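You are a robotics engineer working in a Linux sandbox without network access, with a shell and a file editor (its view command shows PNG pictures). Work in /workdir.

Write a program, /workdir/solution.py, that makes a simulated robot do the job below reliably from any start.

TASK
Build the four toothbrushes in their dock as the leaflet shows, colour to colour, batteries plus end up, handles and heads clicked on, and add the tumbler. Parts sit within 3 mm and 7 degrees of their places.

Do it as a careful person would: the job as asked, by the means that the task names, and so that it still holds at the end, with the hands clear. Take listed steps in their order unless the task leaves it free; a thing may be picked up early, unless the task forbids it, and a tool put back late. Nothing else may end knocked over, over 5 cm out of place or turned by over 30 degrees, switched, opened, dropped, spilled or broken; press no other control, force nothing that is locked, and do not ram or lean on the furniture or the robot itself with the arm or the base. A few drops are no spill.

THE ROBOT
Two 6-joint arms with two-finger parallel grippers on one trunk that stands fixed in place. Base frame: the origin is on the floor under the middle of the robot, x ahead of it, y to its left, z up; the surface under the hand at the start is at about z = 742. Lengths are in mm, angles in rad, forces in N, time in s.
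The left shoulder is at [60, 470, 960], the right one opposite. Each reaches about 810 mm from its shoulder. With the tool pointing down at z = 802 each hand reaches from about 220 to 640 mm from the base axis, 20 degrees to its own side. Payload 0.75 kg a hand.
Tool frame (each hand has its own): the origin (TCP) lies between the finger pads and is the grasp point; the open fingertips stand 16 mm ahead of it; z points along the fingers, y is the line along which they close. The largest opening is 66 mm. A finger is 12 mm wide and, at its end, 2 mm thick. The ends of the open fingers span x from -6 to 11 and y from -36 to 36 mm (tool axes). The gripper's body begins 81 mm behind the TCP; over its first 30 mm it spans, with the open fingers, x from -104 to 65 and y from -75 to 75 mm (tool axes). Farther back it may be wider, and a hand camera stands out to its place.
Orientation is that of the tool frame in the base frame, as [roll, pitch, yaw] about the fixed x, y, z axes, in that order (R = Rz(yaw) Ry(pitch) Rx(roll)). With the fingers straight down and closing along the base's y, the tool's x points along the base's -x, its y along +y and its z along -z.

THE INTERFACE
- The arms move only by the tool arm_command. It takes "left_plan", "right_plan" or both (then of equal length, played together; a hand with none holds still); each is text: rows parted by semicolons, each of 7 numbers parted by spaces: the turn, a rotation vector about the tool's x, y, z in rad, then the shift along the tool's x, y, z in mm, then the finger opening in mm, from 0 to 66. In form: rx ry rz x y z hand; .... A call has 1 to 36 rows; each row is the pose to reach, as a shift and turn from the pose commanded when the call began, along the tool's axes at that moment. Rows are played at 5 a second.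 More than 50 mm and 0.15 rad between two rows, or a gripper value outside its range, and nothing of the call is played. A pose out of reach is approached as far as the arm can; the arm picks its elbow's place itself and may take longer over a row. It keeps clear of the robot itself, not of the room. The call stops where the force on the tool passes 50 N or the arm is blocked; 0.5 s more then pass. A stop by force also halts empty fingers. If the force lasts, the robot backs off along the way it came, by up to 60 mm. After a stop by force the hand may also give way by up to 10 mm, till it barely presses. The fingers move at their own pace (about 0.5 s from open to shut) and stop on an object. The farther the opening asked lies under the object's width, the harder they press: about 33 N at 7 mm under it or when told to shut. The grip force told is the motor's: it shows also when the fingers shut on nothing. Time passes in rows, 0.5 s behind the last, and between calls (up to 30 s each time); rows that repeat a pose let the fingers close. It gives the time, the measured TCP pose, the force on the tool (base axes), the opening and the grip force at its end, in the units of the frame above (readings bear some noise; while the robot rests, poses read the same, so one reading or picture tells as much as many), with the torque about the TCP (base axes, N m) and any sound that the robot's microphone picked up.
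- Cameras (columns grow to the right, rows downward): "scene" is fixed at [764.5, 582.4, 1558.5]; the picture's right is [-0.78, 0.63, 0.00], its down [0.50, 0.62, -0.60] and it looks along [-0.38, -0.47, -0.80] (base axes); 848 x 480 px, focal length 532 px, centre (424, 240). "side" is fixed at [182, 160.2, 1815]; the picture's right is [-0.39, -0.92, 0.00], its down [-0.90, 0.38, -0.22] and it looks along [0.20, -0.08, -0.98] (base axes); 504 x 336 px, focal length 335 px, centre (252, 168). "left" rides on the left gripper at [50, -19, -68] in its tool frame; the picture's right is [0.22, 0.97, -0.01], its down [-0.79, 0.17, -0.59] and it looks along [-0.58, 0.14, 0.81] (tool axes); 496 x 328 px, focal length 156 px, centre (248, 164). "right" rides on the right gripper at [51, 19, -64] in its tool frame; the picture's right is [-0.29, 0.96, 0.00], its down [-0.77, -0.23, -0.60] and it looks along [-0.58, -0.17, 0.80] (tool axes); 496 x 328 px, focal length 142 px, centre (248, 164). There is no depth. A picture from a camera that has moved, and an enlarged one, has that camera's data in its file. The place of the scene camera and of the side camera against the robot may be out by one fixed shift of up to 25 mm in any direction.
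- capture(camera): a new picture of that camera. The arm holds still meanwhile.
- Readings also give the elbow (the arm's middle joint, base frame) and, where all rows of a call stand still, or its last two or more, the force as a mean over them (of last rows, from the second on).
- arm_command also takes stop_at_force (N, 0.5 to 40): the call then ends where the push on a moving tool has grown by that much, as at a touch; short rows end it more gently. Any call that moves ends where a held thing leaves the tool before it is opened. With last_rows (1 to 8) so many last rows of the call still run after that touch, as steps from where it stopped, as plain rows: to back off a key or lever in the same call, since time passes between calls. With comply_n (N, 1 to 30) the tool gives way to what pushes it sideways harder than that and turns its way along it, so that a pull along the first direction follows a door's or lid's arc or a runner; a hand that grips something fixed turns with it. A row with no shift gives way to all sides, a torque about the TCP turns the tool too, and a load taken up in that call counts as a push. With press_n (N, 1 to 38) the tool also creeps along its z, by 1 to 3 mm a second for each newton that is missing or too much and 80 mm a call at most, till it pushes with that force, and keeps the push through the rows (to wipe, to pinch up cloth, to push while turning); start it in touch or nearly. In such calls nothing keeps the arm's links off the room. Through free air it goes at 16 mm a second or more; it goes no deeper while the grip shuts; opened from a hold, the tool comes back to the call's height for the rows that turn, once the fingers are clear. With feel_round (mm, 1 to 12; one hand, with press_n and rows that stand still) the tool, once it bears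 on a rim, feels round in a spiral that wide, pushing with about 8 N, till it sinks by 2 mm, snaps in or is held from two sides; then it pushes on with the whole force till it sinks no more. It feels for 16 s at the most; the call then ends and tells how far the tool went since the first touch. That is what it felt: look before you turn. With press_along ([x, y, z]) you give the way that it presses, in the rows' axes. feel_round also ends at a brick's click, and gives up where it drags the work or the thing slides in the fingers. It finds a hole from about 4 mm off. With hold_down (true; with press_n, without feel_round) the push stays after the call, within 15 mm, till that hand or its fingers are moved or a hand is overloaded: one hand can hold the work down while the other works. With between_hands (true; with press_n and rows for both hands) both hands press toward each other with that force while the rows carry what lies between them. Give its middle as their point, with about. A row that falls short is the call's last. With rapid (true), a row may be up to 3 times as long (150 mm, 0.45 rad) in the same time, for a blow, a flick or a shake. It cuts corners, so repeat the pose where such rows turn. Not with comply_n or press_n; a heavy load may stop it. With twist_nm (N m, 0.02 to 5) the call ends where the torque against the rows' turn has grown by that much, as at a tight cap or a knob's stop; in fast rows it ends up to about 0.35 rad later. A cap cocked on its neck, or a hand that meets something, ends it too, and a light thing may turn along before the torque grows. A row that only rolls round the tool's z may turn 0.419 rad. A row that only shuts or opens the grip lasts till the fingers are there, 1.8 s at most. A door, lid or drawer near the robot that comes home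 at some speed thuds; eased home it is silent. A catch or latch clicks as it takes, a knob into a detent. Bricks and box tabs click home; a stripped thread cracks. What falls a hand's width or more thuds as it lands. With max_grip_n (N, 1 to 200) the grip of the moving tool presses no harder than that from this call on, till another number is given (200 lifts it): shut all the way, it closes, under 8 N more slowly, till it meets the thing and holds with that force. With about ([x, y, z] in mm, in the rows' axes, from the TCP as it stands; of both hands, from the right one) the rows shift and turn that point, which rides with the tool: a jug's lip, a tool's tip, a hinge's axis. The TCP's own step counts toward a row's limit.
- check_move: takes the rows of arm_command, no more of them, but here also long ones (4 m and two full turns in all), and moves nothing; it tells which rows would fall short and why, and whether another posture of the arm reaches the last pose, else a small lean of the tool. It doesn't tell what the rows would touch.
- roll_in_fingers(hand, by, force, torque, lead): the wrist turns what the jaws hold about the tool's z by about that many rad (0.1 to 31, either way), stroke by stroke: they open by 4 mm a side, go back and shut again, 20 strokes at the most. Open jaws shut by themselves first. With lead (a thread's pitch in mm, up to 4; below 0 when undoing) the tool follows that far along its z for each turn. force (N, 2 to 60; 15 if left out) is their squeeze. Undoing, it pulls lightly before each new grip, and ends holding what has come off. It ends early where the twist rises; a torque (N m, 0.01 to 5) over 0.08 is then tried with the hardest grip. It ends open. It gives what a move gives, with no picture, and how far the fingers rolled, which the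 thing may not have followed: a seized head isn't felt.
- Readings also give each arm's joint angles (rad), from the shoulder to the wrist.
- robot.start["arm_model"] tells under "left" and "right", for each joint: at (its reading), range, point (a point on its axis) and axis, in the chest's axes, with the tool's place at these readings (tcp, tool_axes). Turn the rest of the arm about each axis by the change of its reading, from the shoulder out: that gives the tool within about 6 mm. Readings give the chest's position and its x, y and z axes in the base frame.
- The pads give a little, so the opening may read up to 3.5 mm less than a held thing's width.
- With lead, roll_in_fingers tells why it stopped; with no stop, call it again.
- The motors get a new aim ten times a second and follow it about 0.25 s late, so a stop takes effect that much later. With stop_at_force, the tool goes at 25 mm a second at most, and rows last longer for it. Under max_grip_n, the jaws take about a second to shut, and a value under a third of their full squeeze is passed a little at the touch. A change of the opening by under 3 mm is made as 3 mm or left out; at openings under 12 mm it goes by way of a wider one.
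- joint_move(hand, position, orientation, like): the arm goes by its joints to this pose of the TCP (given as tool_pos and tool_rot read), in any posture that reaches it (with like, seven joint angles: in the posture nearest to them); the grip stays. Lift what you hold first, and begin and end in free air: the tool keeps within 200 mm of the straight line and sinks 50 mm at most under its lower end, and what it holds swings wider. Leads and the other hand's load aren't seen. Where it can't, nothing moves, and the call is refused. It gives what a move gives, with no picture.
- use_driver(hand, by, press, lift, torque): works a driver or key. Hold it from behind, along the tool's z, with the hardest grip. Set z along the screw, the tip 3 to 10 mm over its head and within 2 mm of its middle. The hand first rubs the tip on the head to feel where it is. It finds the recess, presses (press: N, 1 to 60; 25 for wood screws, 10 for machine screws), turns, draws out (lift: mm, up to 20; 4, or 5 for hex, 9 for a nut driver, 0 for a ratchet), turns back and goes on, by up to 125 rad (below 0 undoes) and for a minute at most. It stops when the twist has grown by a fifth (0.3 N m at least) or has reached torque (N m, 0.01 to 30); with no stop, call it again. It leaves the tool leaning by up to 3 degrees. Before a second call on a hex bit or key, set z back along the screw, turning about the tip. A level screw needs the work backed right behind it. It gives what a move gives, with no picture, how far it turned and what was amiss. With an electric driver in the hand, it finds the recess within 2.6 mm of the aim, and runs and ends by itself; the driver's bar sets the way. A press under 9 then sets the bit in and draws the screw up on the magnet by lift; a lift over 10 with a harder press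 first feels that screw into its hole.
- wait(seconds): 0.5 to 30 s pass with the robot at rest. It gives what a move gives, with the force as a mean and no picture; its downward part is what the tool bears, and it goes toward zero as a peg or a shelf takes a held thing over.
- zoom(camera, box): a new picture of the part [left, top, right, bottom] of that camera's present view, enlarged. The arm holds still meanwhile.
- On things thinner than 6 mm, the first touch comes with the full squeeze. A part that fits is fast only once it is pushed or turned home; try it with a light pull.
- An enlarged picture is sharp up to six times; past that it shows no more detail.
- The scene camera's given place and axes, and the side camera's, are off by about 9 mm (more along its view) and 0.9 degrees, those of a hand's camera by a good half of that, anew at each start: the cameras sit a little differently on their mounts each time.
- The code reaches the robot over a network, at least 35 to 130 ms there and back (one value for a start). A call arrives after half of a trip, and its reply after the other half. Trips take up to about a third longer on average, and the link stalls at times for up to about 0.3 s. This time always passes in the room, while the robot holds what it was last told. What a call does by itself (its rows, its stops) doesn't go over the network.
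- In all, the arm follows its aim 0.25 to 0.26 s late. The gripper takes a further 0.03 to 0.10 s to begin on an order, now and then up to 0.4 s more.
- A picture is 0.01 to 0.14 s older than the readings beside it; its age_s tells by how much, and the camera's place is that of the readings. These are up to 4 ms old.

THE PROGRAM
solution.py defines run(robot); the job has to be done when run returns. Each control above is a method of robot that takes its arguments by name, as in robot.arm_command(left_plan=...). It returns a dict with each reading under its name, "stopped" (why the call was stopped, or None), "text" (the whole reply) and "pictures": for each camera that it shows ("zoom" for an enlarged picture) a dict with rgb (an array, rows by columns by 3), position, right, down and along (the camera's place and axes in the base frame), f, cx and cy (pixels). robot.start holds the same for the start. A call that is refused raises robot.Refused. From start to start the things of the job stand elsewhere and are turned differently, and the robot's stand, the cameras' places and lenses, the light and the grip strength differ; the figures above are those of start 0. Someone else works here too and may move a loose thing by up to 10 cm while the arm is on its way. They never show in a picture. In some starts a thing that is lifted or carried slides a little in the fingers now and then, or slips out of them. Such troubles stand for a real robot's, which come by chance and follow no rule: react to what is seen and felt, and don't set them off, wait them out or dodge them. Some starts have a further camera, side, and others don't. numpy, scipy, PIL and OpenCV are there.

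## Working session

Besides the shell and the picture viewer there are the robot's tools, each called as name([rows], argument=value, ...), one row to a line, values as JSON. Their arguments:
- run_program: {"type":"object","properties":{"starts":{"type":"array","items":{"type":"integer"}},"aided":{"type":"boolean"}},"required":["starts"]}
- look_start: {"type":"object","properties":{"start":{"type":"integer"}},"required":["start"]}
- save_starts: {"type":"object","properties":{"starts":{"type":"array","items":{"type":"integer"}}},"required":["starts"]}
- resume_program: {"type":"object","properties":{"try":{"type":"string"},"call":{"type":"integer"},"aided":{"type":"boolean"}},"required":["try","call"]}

Start 0 reads:
time: 0.0
left_tool_pos: [353.5, 222.3, 1072.9]
left_tool_rot: [3.131, -0.014, 3.14]
left_ft_force: [0.0, -0.3, -0.2]
left_wrist_torque: [0.0, -0.04, 0.04]
left_finger_gap: 66.0
left_grasp_force: 0.1
left_joint angles: [0.7, 0.096, 0.0, 1.408, 0.002, 1.655, 0.698]
left_elbow: [127.1, 412.9, 1253.0]
right_tool_pos: [339.6, -92.7, 1015.0]
right_tool_rot: [-3.128, -0.008, -3.136]
right_ft_force: [0.5, 0.7, 0.8]
right_wrist_torque: [0.0, 0.03, -0.01]
right_finger_gap: 66.0
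right_grasp_force: 0.0
right_joint angles: [0.932, 0.405, 0.0, 1.157, 0.0, 1.595, 0.927]
right_elbow: [163.0, -331.0, 1212.0]
chest position: [0.1, 0.1, 960.0]
chest axes: [[1.0, 0.0002, 0.0], [-0.0002, 1.0, 0.0], [0.0, 0.0, 1.0]]
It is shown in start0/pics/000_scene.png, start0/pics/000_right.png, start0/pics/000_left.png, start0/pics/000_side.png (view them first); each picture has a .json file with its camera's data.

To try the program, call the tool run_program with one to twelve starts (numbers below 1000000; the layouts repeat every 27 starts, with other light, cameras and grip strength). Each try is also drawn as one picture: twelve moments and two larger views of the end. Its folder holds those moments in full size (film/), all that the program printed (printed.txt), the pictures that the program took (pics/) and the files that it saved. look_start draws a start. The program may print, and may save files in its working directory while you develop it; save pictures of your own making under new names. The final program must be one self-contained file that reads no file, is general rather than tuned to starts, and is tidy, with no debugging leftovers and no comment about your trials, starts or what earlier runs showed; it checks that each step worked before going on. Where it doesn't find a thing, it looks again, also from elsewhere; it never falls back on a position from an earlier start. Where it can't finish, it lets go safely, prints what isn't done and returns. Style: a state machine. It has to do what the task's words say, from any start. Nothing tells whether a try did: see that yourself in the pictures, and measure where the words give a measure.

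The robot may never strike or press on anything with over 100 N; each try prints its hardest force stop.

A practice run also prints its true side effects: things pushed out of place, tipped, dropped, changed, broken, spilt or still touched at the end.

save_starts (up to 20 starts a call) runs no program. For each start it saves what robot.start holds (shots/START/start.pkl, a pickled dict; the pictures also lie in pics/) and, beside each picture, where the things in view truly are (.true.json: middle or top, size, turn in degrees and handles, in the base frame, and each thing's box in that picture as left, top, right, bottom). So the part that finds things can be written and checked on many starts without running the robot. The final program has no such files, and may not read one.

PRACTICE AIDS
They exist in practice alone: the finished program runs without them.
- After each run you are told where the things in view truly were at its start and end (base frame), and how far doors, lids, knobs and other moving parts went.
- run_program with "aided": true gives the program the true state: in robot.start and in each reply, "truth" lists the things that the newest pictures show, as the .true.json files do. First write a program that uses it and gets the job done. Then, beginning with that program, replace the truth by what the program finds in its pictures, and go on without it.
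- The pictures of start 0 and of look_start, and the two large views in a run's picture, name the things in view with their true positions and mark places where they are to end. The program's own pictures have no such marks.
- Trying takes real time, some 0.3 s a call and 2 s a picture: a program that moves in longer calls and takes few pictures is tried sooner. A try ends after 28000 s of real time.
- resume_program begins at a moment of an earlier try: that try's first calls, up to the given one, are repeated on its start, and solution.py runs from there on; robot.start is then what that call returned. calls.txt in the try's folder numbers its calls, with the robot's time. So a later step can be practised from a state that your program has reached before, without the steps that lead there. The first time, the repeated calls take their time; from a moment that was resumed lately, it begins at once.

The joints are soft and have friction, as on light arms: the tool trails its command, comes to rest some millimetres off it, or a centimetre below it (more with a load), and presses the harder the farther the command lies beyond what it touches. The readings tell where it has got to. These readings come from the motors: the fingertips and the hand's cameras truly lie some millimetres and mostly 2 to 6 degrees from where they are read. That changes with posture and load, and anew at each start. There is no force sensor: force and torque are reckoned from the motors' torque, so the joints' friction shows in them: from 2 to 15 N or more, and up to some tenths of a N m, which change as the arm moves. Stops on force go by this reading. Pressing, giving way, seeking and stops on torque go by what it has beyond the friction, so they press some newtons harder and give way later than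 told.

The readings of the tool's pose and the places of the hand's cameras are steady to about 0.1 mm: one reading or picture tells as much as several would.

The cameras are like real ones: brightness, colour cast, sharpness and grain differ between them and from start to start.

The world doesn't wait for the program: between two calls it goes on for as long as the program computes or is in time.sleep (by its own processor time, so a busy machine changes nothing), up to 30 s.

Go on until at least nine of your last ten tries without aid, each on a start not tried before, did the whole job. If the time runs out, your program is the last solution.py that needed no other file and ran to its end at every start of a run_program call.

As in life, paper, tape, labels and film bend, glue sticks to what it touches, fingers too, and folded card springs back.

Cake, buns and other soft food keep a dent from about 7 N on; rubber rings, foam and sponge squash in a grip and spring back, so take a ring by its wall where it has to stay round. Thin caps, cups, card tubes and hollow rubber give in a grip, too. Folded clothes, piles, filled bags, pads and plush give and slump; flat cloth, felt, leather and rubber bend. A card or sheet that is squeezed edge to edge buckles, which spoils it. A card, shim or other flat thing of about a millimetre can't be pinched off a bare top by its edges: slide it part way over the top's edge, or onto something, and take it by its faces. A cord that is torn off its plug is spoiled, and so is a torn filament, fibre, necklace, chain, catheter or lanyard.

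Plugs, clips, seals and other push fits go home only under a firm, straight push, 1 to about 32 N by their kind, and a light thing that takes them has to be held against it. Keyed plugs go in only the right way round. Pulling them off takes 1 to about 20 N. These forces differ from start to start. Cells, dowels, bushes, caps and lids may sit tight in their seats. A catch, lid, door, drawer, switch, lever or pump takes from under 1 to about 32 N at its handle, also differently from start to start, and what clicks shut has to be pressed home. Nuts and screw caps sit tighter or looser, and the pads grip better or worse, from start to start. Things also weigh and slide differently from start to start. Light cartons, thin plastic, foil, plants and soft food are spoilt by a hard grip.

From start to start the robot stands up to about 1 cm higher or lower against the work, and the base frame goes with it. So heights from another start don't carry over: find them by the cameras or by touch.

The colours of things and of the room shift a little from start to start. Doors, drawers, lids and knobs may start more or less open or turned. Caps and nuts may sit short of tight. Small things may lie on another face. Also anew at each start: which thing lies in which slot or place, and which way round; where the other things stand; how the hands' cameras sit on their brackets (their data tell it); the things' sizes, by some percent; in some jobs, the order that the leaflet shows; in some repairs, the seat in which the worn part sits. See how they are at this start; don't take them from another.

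```bash
cd /workdir; ls -laR . | head -50; cat start0/pics/*.json; nproc; free -g; python3 -c "import cv2, scipy, numpy; print(cv2.__version__, scipy.__version__, numpy.__version__)"
```

```text
.:
total 16
drwxr-xr-x  4 agent agent 4096 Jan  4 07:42 .
drwxr-xr-x 22 root  root  4096 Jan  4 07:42 ..
drwxr-xr-x  2 agent agent 4096 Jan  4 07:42 pics
drwxr-xr-x  3 agent agent 4096 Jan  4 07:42 start0

./pics:
total 8
drwxr-xr-x 2 agent agent 4096 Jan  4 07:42 .
drwxr-xr-x 4 agent agent 4096 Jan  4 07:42 ..

./start0:
total 12
drwxr-xr-x 3 agent agent 4096 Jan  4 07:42 .
drwxr-xr-x 4 agent agent 4096 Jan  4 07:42 ..
drwxr-xr-x 2 agent agent 4096 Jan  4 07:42 pics

./start0/pics:
total 1360
drwxr-xr-x 2 agent agent   4096 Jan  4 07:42 .
drwxr-xr-x 3 agent agent   4096 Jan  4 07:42 ..
-rw-r--r-- 1 agent agent    196 Jan  1  1970 000_left.json
-rw-r--r-- 1 agent agent 223820 Jan  1  1970 000_left.png
-rw-r--r-- 1 agent agent    197 Jan  1  1970 000_right.json
-rw-r--r-- 1 agent agent 239255 Jan  1  1970 000_right.png
-rw-r--r-- 1 agent agent    194 Jan  1  1970 000_scene.json
-rw-r--r-- 1 agent agent 605546 Jan  1  1970 000_scene.png
-rw-r--r-- 1 agent agent    197 Jan  1  1970 000_side.json
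-rw-r--r-- 1 agent agent 294835 Jan  1  1970 000_side.png
{"position": [304.6, 202.3, 1141.0], "right": [-0.2204, 0.9752, 0.0226], "down": [0.7947, 0.1661, 0.5837], "along": [0.5655, 0.1466, -0.8116], "f": 155.6, "cx": 248.0, "cy": 164.0, "age_s": 0.046}{"position": [289.8, -73.5, 1078.8], "right": [0.2809, 0.9596, -0.0159], "down": [0.7718, -0.2161, 0.598], "along": [0.5704, -0.1803, -0.8013], "f": 142.5, "cx": 248.0, "cy": 164.0, "age_s": 0.035}{"position": [764.5, 582.4, 1558.5], "right": [-0.7782, 0.628, 0.0], "down": [0.5019, 0.6219, -0.601], "along": [-0.3775, -0.4677, -0.7992], "f": 532.0, "cx": 424.0, "cy": 240.0, "age_s": 0.038}{"position": [182.0, 160.2, 1815.0], "right": [-0.3858, -0.9226, 0.0], "down": [-0.9001, 0.3764, -0.2196], "along": [0.2026, -0.0847, -0.9756], "f": 335.3, "cx": 252.0, "cy": 168.0, "age_s": 0.036}2
               total        used        free      shared  buff/cache   available
Mem:               3           0           3           0           0           3
Swap:              0           0           0
4.12.0 1.16.1 2.3.5
```

View /workdir/start0/pics/000_scene.png

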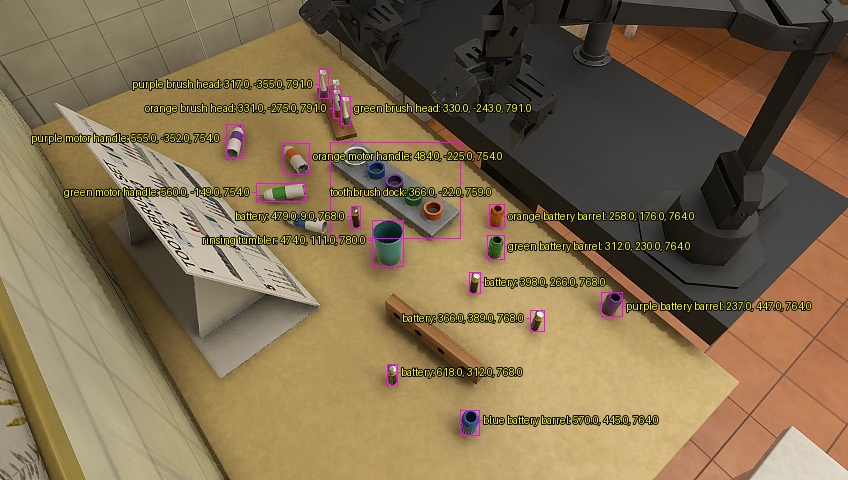

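View /workdir/start0/pics/000_right.png

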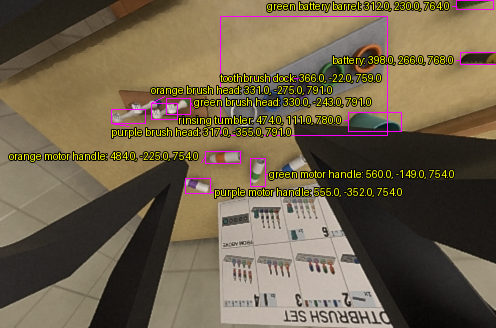

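View /workdir/start0/pics/000_left.png

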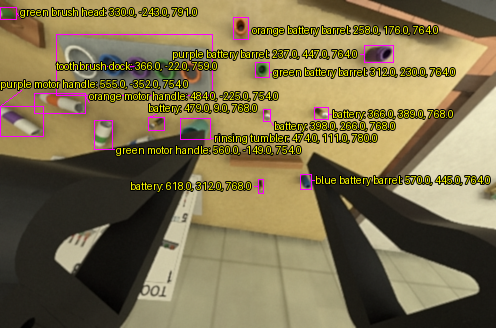

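View /workdir/start0/pics/000_side.png

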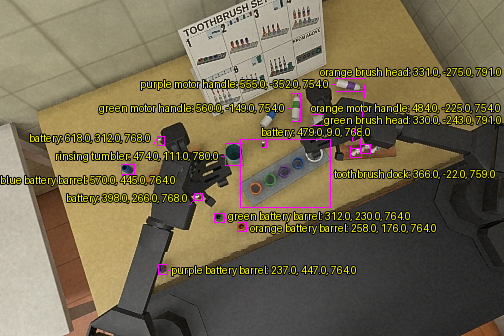

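save_starts(starts=[0,1,2,3,4,5,6,7,8,9,10,11,12,13])

```text
shots/0: start.pkl, pics/000_scene.true.json, pics/000_right.true.json, pics/000_left.true.json, pics/000_side.true.json
shots/1: start.pkl, pics/000_scene.true.json, pics/000_right.true.json, pics/000_left.true.json, pics/000_side.true.json
shots/2: start.pkl, pics/000_scene.true.json, pics/000_right.true.json, pics/000_left.true.json, pics/000_side.true.json
shots/3: start.pkl, pics/000_scene.true.json, pics/000_right.true.json, pics/000_left.true.json, pics/000_side.true.json
shots/4: start.pkl, pics/000_scene.true.json, pics/000_right.true.json, pics/000_left.true.json, pics/000_side.true.json
shots/5: start.pkl, pics/000_scene.true.json, pics/000_right.true.json, pics/000_left.true.json, pics/000_side.true.json
shots/6: start.pkl, pics/000_scene.true.json, pics/000_right.true.json, pics/000_left.true.json, pics/000_side.true.json
shots/7: start.pkl, pics/000_scene.true.json, pics/000_right.true.json, pics/000_left.true.json, pics/000_side.true.json
shots/8: start.pkl, pics/000_scene.true.json, pics/000_right.true.json, pics/000_left.true.json, pics/000_side.true.json
shots/9: start.pkl, pics/000_scene.true.json, pics/000_right.true.json, pics/000_left.true.json, pics/000_side.true.json
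shots/10: start.pkl, pics/000_scene.true.json, pics/000_right.true.json, pics/000_left.true.json, pics/000_side.true.json
shots/11: start.pkl, pics/000_scene.true.json, pics/000_right.true.json, pics/000_left.true.json, pics/000_side.true.json
shots/12: start.pkl, pics/000_scene.true.json, pics/000_right.true.json, pics/000_left.true.json, pics/000_side.true.json
shots/13: start.pkl, pics/000_scene.true.json, pics/000_right.true.json, pics/000_left.true.json, pics/000_side.true.json
```

```bash
cd /workdir; ls shots/0 shots/0/pics; python3 - <<'E'
import pickle, json
s=pickle.load(open('shots/0/start.pkl','rb'))
for k,v in s.items():
    if k=='pictures':
        for c,p in v.items(): print(c,{a:(b.shape if hasattr(b,'shape') else b) for a,b in p.items()})
    else: print(k,':',v)
print(open('shots/0/pics/000_scene.true.json').read())
E
```

```text
shots/0:
pics
start.pkl

shots/0/pics:
000_left.json
000_left.png
000_left.true.json
000_right.json
000_right.png
000_right.true.json
000_scene.json
000_scene.png
000_scene.true.json
000_side.json
000_side.png
000_side.true.json
stopped : None
text : time: 0.0
left_tool_pos: [353.5, 222.3, 1072.9]
left_tool_rot: [3.131, -0.014, 3.14]
left_ft_force: [0.0, -0.3, -0.2]
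left_wrist_torque: [0.0, -0.04, 0.04]
left_finger_gap: 66.0
left_grasp_force: 0.1
left_joint angles: [0.7, 0.096, 0.0, 1.408, 0.002, 1.655, 0.698]
left_elbow: [127.1, 412.9, 1253.0]
right_tool_pos: [339.6, -92.7, 1015.0]
right_tool_rot: [-3.128, -0.008, -3.136]
right_ft_force: [0.5, 0.7, 0.8]
right_wrist_torque: [0.0, 0.03, -0.01]
right_finger_gap: 66.0
right_grasp_force: 0.0
right_joint angles: [0.932, 0.405, 0.0, 1.157, 0.0, 1.595, 0.927]
right_elbow: [163.0, -331.0, 1212.0]
chest position: [0.1, 0.1, 960.0]
chest axes: [[1.0, 0.0002, 0.0], [-0.0002, 1.0, 0.0], [0.0, 0.0, 1.0]]
time : 0.0
left_tool_pos : [353.5, 222.3, 1072.9]
left_tool_rot : [3.131, -0.014, 3.14]
left_ft_force : [0.0, -0.3, -0.2]
left_wrist_torque : [0.0, -0.04, 0.04]
left_finger_gap : 66.0
left_grasp_force : 0.1
left_joint angles : [0.7, 0.096, 0.0, 1.408, 0.002, 1.655, 0.698]
left_elbow : [127.1, 412.9, 1253.0]
right_tool_pos : [339.6, -92.7, 1015.0]
right_tool_rot : [-3.128, -0.008, -3.136]
right_ft_force : [0.5, 0.7, 0.8]
right_wrist_torque : [0.0, 0.03, -0.01]
right_finger_gap : 66.0
right_grasp_force : 0.0
right_joint angles : [0.932, 0.405, 0.0, 1.157, 0.0, 1.595, 0.927]
right_elbow : [163.0, -331.0, 1212.0]
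chest position : [0.1, 0.1, 960.0]
chest axes : [[1.0, 0.0002, 0.0], [-0.0002, 1.0, 0.0], [0.0, 0.0, 1.0]]
scene {'position': (3,), 'right': (3,), 'down': (3,), 'along': (3,), 'f': 532.0, 'cx': 424.0, 'cy': 240.0, 'age_s': 0.038, 'rgb': (480, 848, 3)}
right {'position': (3,), 'right': (3,), 'down': (3,), 'along': (3,), 'f': 142.5, 'cx': 248.0, 'cy': 164.0, 'age_s': 0.035, 'rgb': (328, 496, 3)}
left {'position': (3,), 'right': (3,), 'down': (3,), 'along': (3,), 'f': 155.6, 'cx': 248.0, 'cy': 164.0, 'age_s': 0.046, 'rgb': (328, 496, 3)}
side {'position': (3,), 'right': (3,), 'down': (3,), 'along': (3,), 'f': 335.3, 'cx': 252.0, 'cy': 168.0, 'age_s': 0.036, 'rgb': (336, 504, 3)}
arm_model : {'left': {'at': [0.69988, 0.09634, 0.0, 1.40918, 0.00244, 1.65405, 0.69743], 'range': [[-3.05433, 3.05433], [-1.81514, 1.22173], [0.0, 0.0], [0.03491, 3.10669], [-3.05433, 3.05433], [-1.8326, 2.19911], [-3.05433, 3.05433]], 'point': [[60.0, 470.0, -48.0], [60.0, 470.0, 0.0], [60.0, 470.0, 0.0], [127.4, 413.2, 292.9], [280.1, 284.6, 305.9], [356.4, 220.4, 312.4], [354.8, 221.4, 207.7]], 'axis': [[0.0, 0.0, -1.0], [0.6442, 0.7649, 0.0], [0.0, 0.0, 0.0], [0.6442, 0.7649, 0.0], [-0.7632, 0.6428, -0.0651], [0.6443, 0.7648, -0.0024], [0.0154, -0.0099, 0.9998]], 'slides': [False, False, False, False, False, False, False], 'tcp': [353.4, 222.3, 112.7], 'tool_axes': [[-0.9999, 0.0019, 0.0146], [0.002, 1.0, 0.0098], [-0.0146, 0.0098, -0.9998]]}, 'right': {'at': [0.93288, 0.40509, 0.0, 1.15733, 0.0, 1.59575, 0.92642], 'range': [[-3.05433, 3.05433], [-1.81514, 1.22173], [0.0, 0.0], [0.03491, 3.10669], [-3.05433, 3.05433], [-1.8326, 2.19911], [-3.05433, 3.05433]], 'point': [[60.0, -470.0, -48.1], [60.0, -470.0, 0.0], [60.0, -470.0, 0.0], [163.0, -331.0, 252.2], [282.1, -170.4, 253.9], [341.7, -90.1,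 254.7], [340.6, -91.5, 150.0]], 'axis': [[0.0, 0.0, 1.0], [-0.8033, 0.5956, 0.0], [0.0, 0.0, 0.0], [-0.8033, 0.5956, 0.0], [0.5955, 0.8033, 0.0082], [-0.8033, 0.5956, 0.0], [-0.01, -0.0135, -0.9999]], 'slides': [False, False, False, False, False, False, False], 'tcp': [339.8, -92.7, 55.0], 'tool_axes': [[-0.9999, -0.0055, 0.0093], [-0.0056, 0.9999, -0.0134], [-0.0092, -0.0135, -0.9999]]}}
{"time_s": 0.0, "things": [{"name": "toothbrush dock", "centre": [366.0, -22.0, 759.0], "size": [297.0, 87.0, 35.0], "yaw": -81.0, "tilt": 0, "foot_top_z": [742.0, 777.0], "box": [330, 142, 460, 238]}, {"name": "orange battery barrel", "centre": [258.0, 176.0, 764.0], "size": [27.0, 27.0, 45.0], "yaw": 24.0, "tilt": 0, "foot_top_z": [742.0, 787.0], "box": [489, 204, 504, 227]}, {"name": "battery", "centre": [618.0, 312.0, 768.0], "size": [14.0, 14.0, 52.0], "yaw": -140.0, "tilt": 0, "foot_top_z": [742.0, 793.0], "box": [387, 364, 397, 385]}, {"name": "green battery barrel", "centre": [312.0, 230.0, 764.0], "size": [27.0, 27.0, 45.0], "yaw": -35.0, "tilt": 0, "foot_top_z": [742.0, 787.0], "box": [487, 235, 504, 259]}, {"name": "battery", "centre": [366.0, 389.0, 768.0], "size": [14.0, 14.0, 52.0], "yaw": 170.0, "tilt": 0, "foot_top_z": [742.0, 793.0], "box": [530, 310, 544, 331]}, {"name": "purple battery barrel", "centre": [237.0, 447.0, 764.0], "size": [27.0, 27.0, 45.0], "yaw": 21.0, "tilt": 0, "foot_top_z": [742.0, 787.0], "box": [601, 292, 622, 316]}, {"name": "battery", "centre": [479.0, 9.0, 768.0], "size": [14.0, 14.0, 52.0], "yaw": -65.0, "tilt": 0, "foot_top_z": [742.0, 793.0], "box": [351, 206, 360, 228]}, {"name": "blue battery barrel", "centre": [570.0, 445.0, 764.0], "size": [27.0, 27.0, 45.0], "yaw": 138.0, "tilt": 0, "foot_top_z": [742.0, 787.0], "box": [460, 410, 479, 435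]}, {"name": "battery", "centre": [398.0, 266.0, 768.0], "size": [14.0, 14.0, 52.0], "yaw": 128.0, "tilt": 0, "foot_top_z": [742.0, 793.0], "box": [469, 272, 480, 293]}, {"name": "rinsing tumbler", "centre": [474.0, 111.0, 780.0], "size": [55.0, 54.0, 77.0], "yaw": 51.0, "tilt": 0, "foot_top_z": [742.0, 819.0], "box": [372, 220, 403, 266]}, {"name": "orange motor handle", "centre": [484.0, -225.0, 754.0], "size": [27.0, 27.0, 98.0], "yaw": -170.0, "tilt": 93, "foot_top_z": [736.0, 772.0], "box": [283, 143, 309, 174]}, {"name": "orange brush head", "centre": [331.0, -275.0, 791.0], "size": [14.0, 18.0, 73.0], "yaw": -109.0, "tilt": 0, "foot_top_z": [754.0, 827.0], "box": [333, 89, 341, 118]}, {"name": "green motor handle", "centre": [560.0, -149.0, 754.0], "size": [27.0, 27.0, 98.0], "yaw": -104.0, "tilt": 93, "foot_top_z": [736.0, 772.0], "box": [256, 183, 305, 201]}, {"name": "green brush head", "centre": [330.0, -243.0, 791.0], "size": [14.0, 18.0, 73.0], "yaw": -104.0, "tilt": 0, "foot_top_z": [754.0, 827.0], "box": [341, 96, 350, 125]}, {"name": "purple motor handle", "centre": [555.0, -352.0, 754.0], "size": [27.0, 27.0, 98.0], "yaw": 158.0, "tilt": 93, "foot_top_z": [736.0, 772.0], "box": [226, 124, 243, 158]}, {"name": "purple brush head", "centre": [317.0, -355.0, 791.0], "size": [14.0, 18.0, 73.0], "yaw": -110.0, "tilt": 0, "foot_top_z": [754.0, 827.0], "box": [319, 69, 328, 98]}]}
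```

View /workdir/shots/0/pics/000_scene.png

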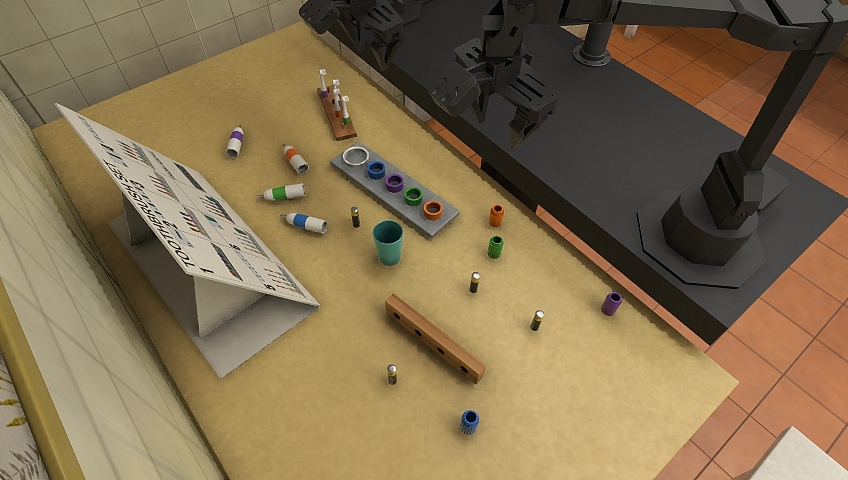

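```bash
cd /workdir; mkdir -p v; python3 - <<'E'
from PIL import Image
for n,(a,b) in enumerate([(1,5),(5,9),(9,13)]):
    M=Image.new('RGB',(848*2,480*2))
    for i,s in enumerate(range(a,b)):
        M.paste(Image.open(f'shots/{s}/pics/000_scene.png'),((i%2)*848,(i//2)*480))
    M.save(f'v/m{n}.png')
E
python3 - <<'E'
import pickle, json,glob
for s in range(14):
    d=pickle.load(open(f'/workdir/shots/{s}/start.pkl','rb'))
    print(s, list(d['pictures']), d['pictures']['scene']['position'], d['pictures']['scene']['f'], d['left_tool_pos'], d['right_tool_pos'], d['pictures']['left']['f'], d['pictures']['right']['f'])
E
```

```text
0 ['scene', 'right', 'left', 'side'] [ 764.5  582.4 1558.5] 532.0 [353.5, 222.3, 1072.9] [339.6, -92.7, 1015.0] 155.6 142.5
1 ['scene', 'right', 'left', 'side'] [ 274.5  773.3 1378.1] 502.8 [280.2, 69.9, 1073.6] [315.5, -156.7, 1032.4] 157.1 153.4
2 ['scene', 'right', 'left', 'side'] [ 664.1 -235.5 1561.2] 567.2 [356.3, 217.1, 1034.6] [348.5, -52.0, 989.9] 160.8 176.0
3 ['scene', 'right', 'left', 'side'] [ 532.1  821.  1571.5] 476.2 [308.0, 173.2, 1064.8] [327.1, -130.7, 1033.7] 152.1 154.5
4 ['scene', 'right', 'left', 'side'] [ 317.3  996.8 1629.8] 659.4 [340.8, 90.7, 1027.8] [347.5, -231.2, 1070.8] 165.9 147.3
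5 ['scene', 'right', 'left', 'side'] [ 636.4  705.3 1392. ] 564.4 [312.0, 165.4, 1089.3] [336.7, -102.2, 995.8] 175.0 151.7
6 ['scene', 'right', 'left', 'side'] [ 374.2  686.7 1581.1] 502.8 [261.6, 122.2, 1068.7] [327.5, -130.9, 1050.3] 161.7 147.5
7 ['scene', 'right', 'left', 'side'] [ 183.6 1023.6 1659.1] 659.4 [270.5, 101.1, 1074.0] [379.3, -172.6, 995.4] 144.3 159.6
8 ['scene', 'right', 'left', 'side'] [ 700.7  658.2 1496.7] 515.2 [269.9, 103.4, 1060.3] [387.1, -152.5, 963.4] 156.7 180.2
9 ['scene', 'right', 'left', 'side'] [ 750.6  437.6 1689.6] 524.7 [313.1, 163.0, 1036.9] [334.2, -111.7, 1035.0] 148.3 153.0
10 ['scene', 'right', 'left', 'side'] [ 698.9 -629.  1562.8] 452.1 [284.4, 46.6, 1049.1] [356.3, -216.7, 1031.8] 165.7 156.6
11 ['scene', 'right', 'left', 'side'] [ 734.3  562.7 1660.4] 529.4 [323.4, 139.9, 992.6] [270.8, -99.7, 1060.6] 151.7 148.6
12 ['scene', 'right', 'left', 'side'] [ 499.6  818.  1415.5] 609.6 [334.1, 112.2, 975.4] [381.4, -222.8, 1044.3] 168.6 177.1
13 ['scene', 'right', 'left', 'side'] [ 741.3 1037.2 1720.8] 659.4 [375.8, 180.6, 994.7] [282.8, -55.5, 1032.7] 167.5 180.0
```

View /workdir/v/m0.png

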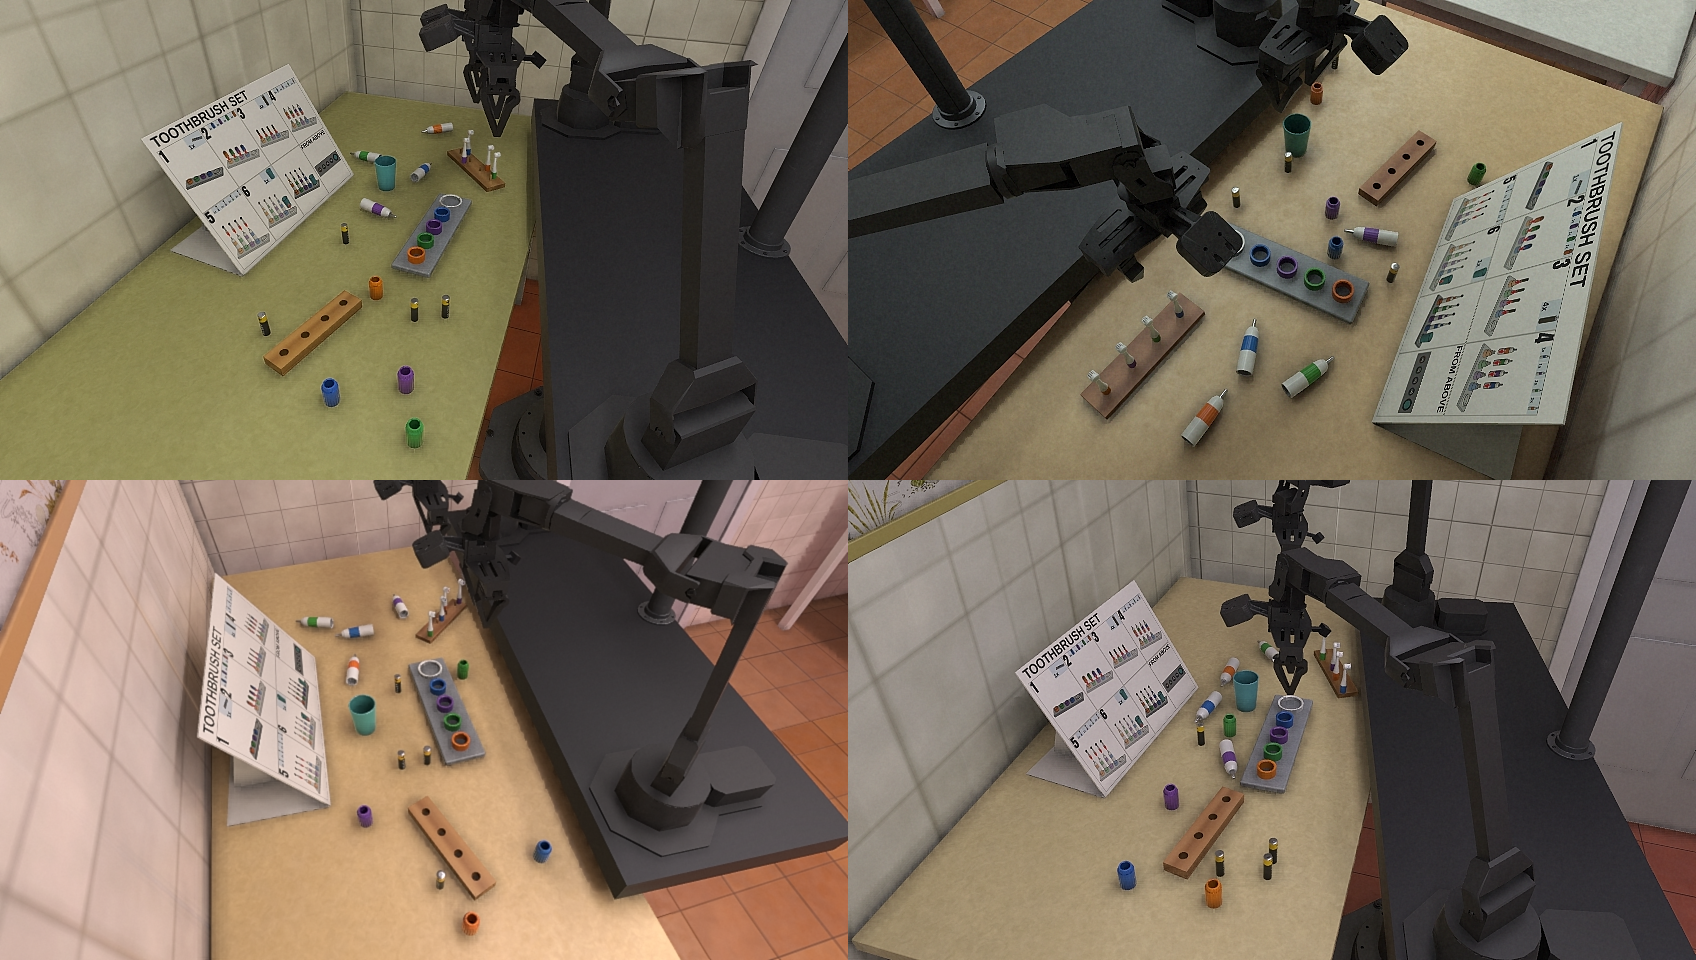

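View /workdir/v/m1.png

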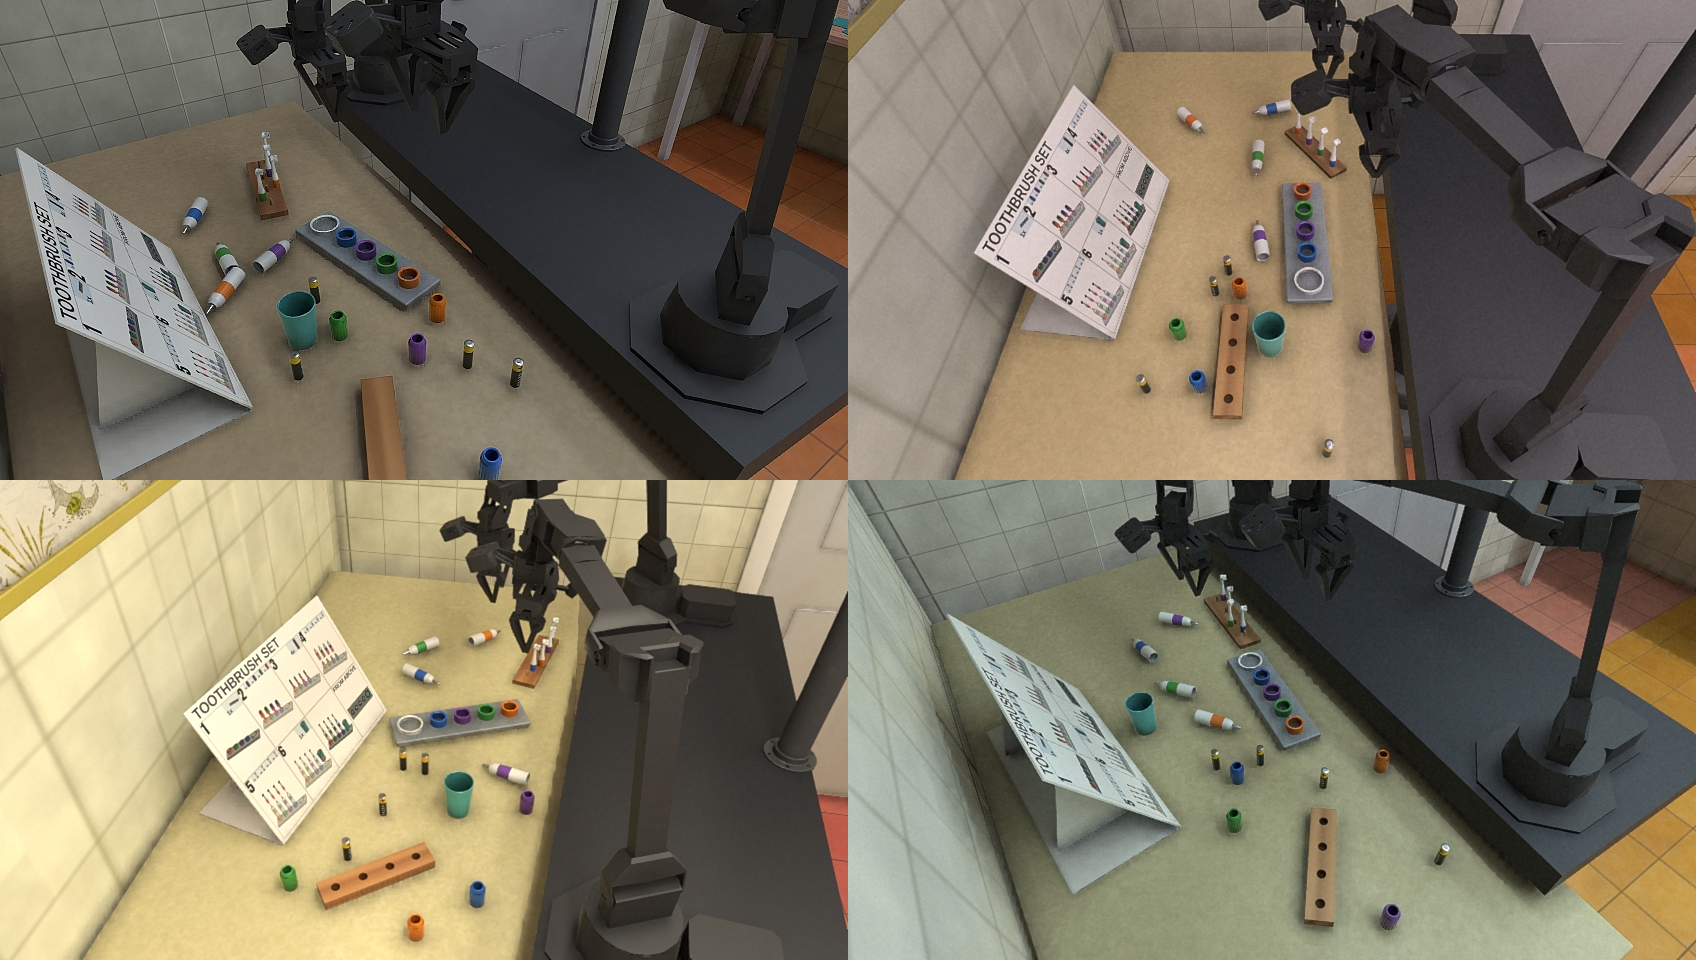

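```bash
cd /workdir; cat > solution.py <<'E'
import numpy as np, time, json
from PIL import Image
def run(robot):
    for t in robot.start.get('truth',[]): print(t)
    boxes={'leaf':[135,55,365,285],'l1':[140,90,260,200],'l2':[220,60,340,170],'l3':[195,150,315,270],'l4':[260,110,360,210],
     'dock':[380,185,500,285],'heads':[430,115,530,195],'handle':[340,135,450,225],'batt':[380,270,480,340],'barrels':[300,350,440,460]}
    for k,b in boxes.items():
        r=robot.zoom(camera='scene',box=b)
        p=r['pictures']['zoom']
        print(k,{a:(v.shape if a=='rgb' else v) for a,v in p.items()}, r['time'] if 'time' in r else None)
        Image.fromarray(p['rgb']).save(f'z_{k}.png')
    print(r['text']); print(r.keys())
E
```

```text
(no output)
```

run_program(starts=[1], aided=true)

```text
start 1: the program ran to its end; ended at 2 s after 10 calls; force stops 0; side effects: none; picture: runs/002_start1/film.png
truly, at the start (base frame, mm): toothbrush dock middle [385.0, -59.0, 758.0], turned -103.0 degrees; orange battery barrel middle [466.0, 140.0, 763.0], turned 57.0 degrees; battery middle [388.0, 187.0, 766.0], turned 1.0 degrees; green battery barrel middle [351.0, 410.0, 763.0], turned 35.0 degrees; battery middle [629.0, 255.0, 766.0], turned -106.0 degrees; purple battery barrel middle [378.0, 327.0, 763.0], turned 49.0 degrees; battery middle [563.0, -4.0, 766.0], turned 174.0 degrees; blue battery barrel middle [483.0, 365.0, 763.0], turned -37.0 degrees; battery middle [336.0, 171.0, 766.0], turned -38.0 degrees; rinsing tumbler middle [524.0, -229.0, 778.0], turned 101.0 degrees; orange motor handle middle [442.0, -536.0, 754.0], turned -52.0 degrees; orange brush head middle [286.0, -325.0, 788.0], turned -62.0 degrees; green motor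 handle middle [606.0, -352.0, 754.0], turned -92.0 degrees; green brush head middle [269.0, -291.0, 788.0], turned -58.0 degrees; purple motor handle middle [516.0, -116.0, 754.0], turned 81.0 degrees; purple brush head middle [347.0, -356.0, 788.0], turned -65.0 degrees
truly, at the end (base frame, mm): toothbrush dock middle [385.0, -59.0, 758.0], turned -103.0 degrees; orange battery barrel middle [466.0, 140.0, 763.0], turned 57.0 degrees; battery middle [388.0, 187.0, 766.0], turned 1.0 degrees; green battery barrel middle [351.0, 410.0, 763.0], turned 35.0 degrees; battery middle [629.0, 255.0, 766.0], turned -106.0 degrees; purple battery barrel middle [378.0, 327.0, 763.0], turned 49.0 degrees; battery middle [563.0, -4.0, 766.0], turned 174.0 degrees; blue battery barrel middle [483.0, 365.0, 763.0], turned -37.0 degrees; battery middle [336.0, 171.0, 766.0], turned -38.0 degrees; rinsing tumbler middle [524.0, -229.0, 778.0], turned 101.0 degrees; orange motor handle middle [442.0, -536.0, 754.0], turned -52.0 degrees; orange brush head middle [286.0, -325.0, 788.0], turned -62.0 degrees; green motor handle middle [606.0, -352.0, 754.0], turned -92.0 degrees; green brush head middle [269.0, -291.0, 788.0], turned -58.0 degrees; purple motor handle middle [516.0, -116.0, 754.0], turned 81.0 degrees; purple brush head middle [347.0, -356.0, 788.0], turned -65.0 degrees
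ight': array([-0.9876, -0.1568,  0.    ]), 'down': array([-0.0959,  0.604 , -0.7912]), 'along': array([ 0.124 , -0.7814, -0.6116]), 'f': 2193.9, 'cx': 1401.5, 'cy': 654.5, 'age_s': 0.129, 'rgb': (480, 848, 3)} None
l2 {'position': array([ 274.5,  773.3, 1378.1]), 'right': array([-0.9876, -0.1568,  0.    ]), 'down': array([-0.0959,  0.604 , -0.7912]), 'along': array([ 0.124 , -0.7814, -0.6116]), 'f': 2193.9, 'cx': 1052.4, 'cy': 785.5, 'age_s': 0.102, 'rgb': (480, 848, 3)} None
l3 {'position': array([ 274.5,  773.3, 1378.1]), 'right': array([-0.9876, -0.1568,  0.    ]), 'down': array([-0.0959,  0.604 , -0.7912]), 'along': array([ 0.124 , -0.7814, -0.6116]), 'f': 2011.1, 'cx': 1100.0, 'cy': 360.0, 'age_s': 0.121, 'rgb': (480, 848, 3)} None
l4 {'position': array([ 274.5,  773.3, 1378.1]), 'right': array([-0.9876, -0.1568,  0.    ]), 'down': array([-0.0959,  0.604 , -0.7912]), 'along': array([ 0.124 , -0.7814, -0.6116]), 'f': 2413.3, 'cx': 971.2, 'cy': 624.0, 'age_s': 0.116, 'rgb': (480, 848, 3)} None
dock {'position': array([ 274.5,  773.3, 1378.1]), 'right': array([-0.9876, -0.1568,  0.    ]), 'down': array([-0.0959,  0.604 , -0.7912]), 'along': array([ 0.124 , -0.7814, -0.6116]), 'f': 2413.3, 'cx': 347.2, 'cy': 264.0, 'age_s': 0.102, 'rgb': (480, 848, 3)} None
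heads {'position': array([ 274.5,  773.3, 1378.1]), 'right': array([-0.9876, -0.1568,  0.    ]), 'down': array([-0.0959,  0.604 , -0.7912]), 'along': array([ 0.124 , -0.7814, -0.6116]), 'f': 3016.6, 'cx': 88.0, 'cy': 750.0, 'age_s': 0.128, 'rgb': (480, 848, 3)} None
handle {'position': array([ 274.5,  773.3, 1378.1]), 'right': array([-0.9876, -0.1568,  0.    ]), 'down': array([-0.0959,  0.604 , -0.7912]), 'along': array([ 0.124 , -0.7814, -0.6116]), 'f': 2681.5, 'cx': 578.7, 'cy': 560.0, 'age_s': 0.11, 'rgb': (480, 848, 3)} None
batt {'position': array([ 274.5,  773.3, 1378.1]), 'right': array([-0.9876, -0.1568,  0.    ]), 'down': array([-0.0959,  0.604 , -0.7912]), 'along': array([ 0.124 , -0.7814, -0.6116]), 'f': 3447.6, 'cx': 382.9, 'cy': -205.7, 'age_s': 0.116, 'rgb': (480, 848, 3)} None
barrels {'position': array([ 274.5,  773.3, 1378.1]), 'right': array([-0.9876, -0.1568,  0.    ]), 'down': array([-0.0959,  0.604 , -0.7912]), 'along': array([ 0.124 , -0.7814, -0.6116]), 'f': 2193.9, 'cx': 659.6, 'cy': -480.0, 'age_s': 0.108, 'rgb': (480, 848, 3)} None
4.36 times; it has an f, cx and cy of its own
dict_keys(['stopped', 'text', '4.36 times; it has an f, cx and cy of its own', 'truth', 'pictures'])
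```

```bash
cd /workdir; ls runs/002_start1 runs/002_start1/*/; python3 - <<'E'
from PIL import Image
d='runs/002_start1/'
import glob
def mont(names,out):
    M=Image.new('RGB',(848*2,480*((len(names)+1)//2)))
    for i,s in enumerate(names):
        M.paste(Image.open(glob.glob(d+'**/z_'+s+'.png',recursive=True)[0]),((i%2)*848,(i//2)*480))
    M.save(out)
mont(['l1','l2','l3','l4'],'v/a.png'); mont(['dock','heads','handle','batt'],'v/b.png')
E
```

```text
runs/002_start1:
calls.txt
film
film.png
pics
printed.txt
solution.py
z_barrels.png
z_batt.png
z_dock.png
z_handle.png
z_heads.png
z_l1.png
z_l2.png
z_l3.png
z_l4.png
z_leaf.png

runs/002_start1/film/:
00_0s.png
01_0s.png
02_0s.png
03_0s.png
04_0s.png
05_0s.png
06_2s.png
07_2s.png
08_2s.png
09_2s.png
10_2s.png
11_2s.png

runs/002_start1/pics/:
000_left.json
000_left.png
000_right.json
000_right.png
000_scene.json
000_scene.png
000_side.json
000_side.png
001_zoom.json
001_zoom.png
002_zoom.json
002_zoom.png
003_zoom.json
003_zoom.png
004_zoom.json
004_zoom.png
005_zoom.json
005_zoom.png
006_zoom.json
006_zoom.png
007_zoom.json
007_zoom.png
008_zoom.json
008_zoom.png
009_zoom.json
009_zoom.png
010_zoom.json
010_zoom.png
```

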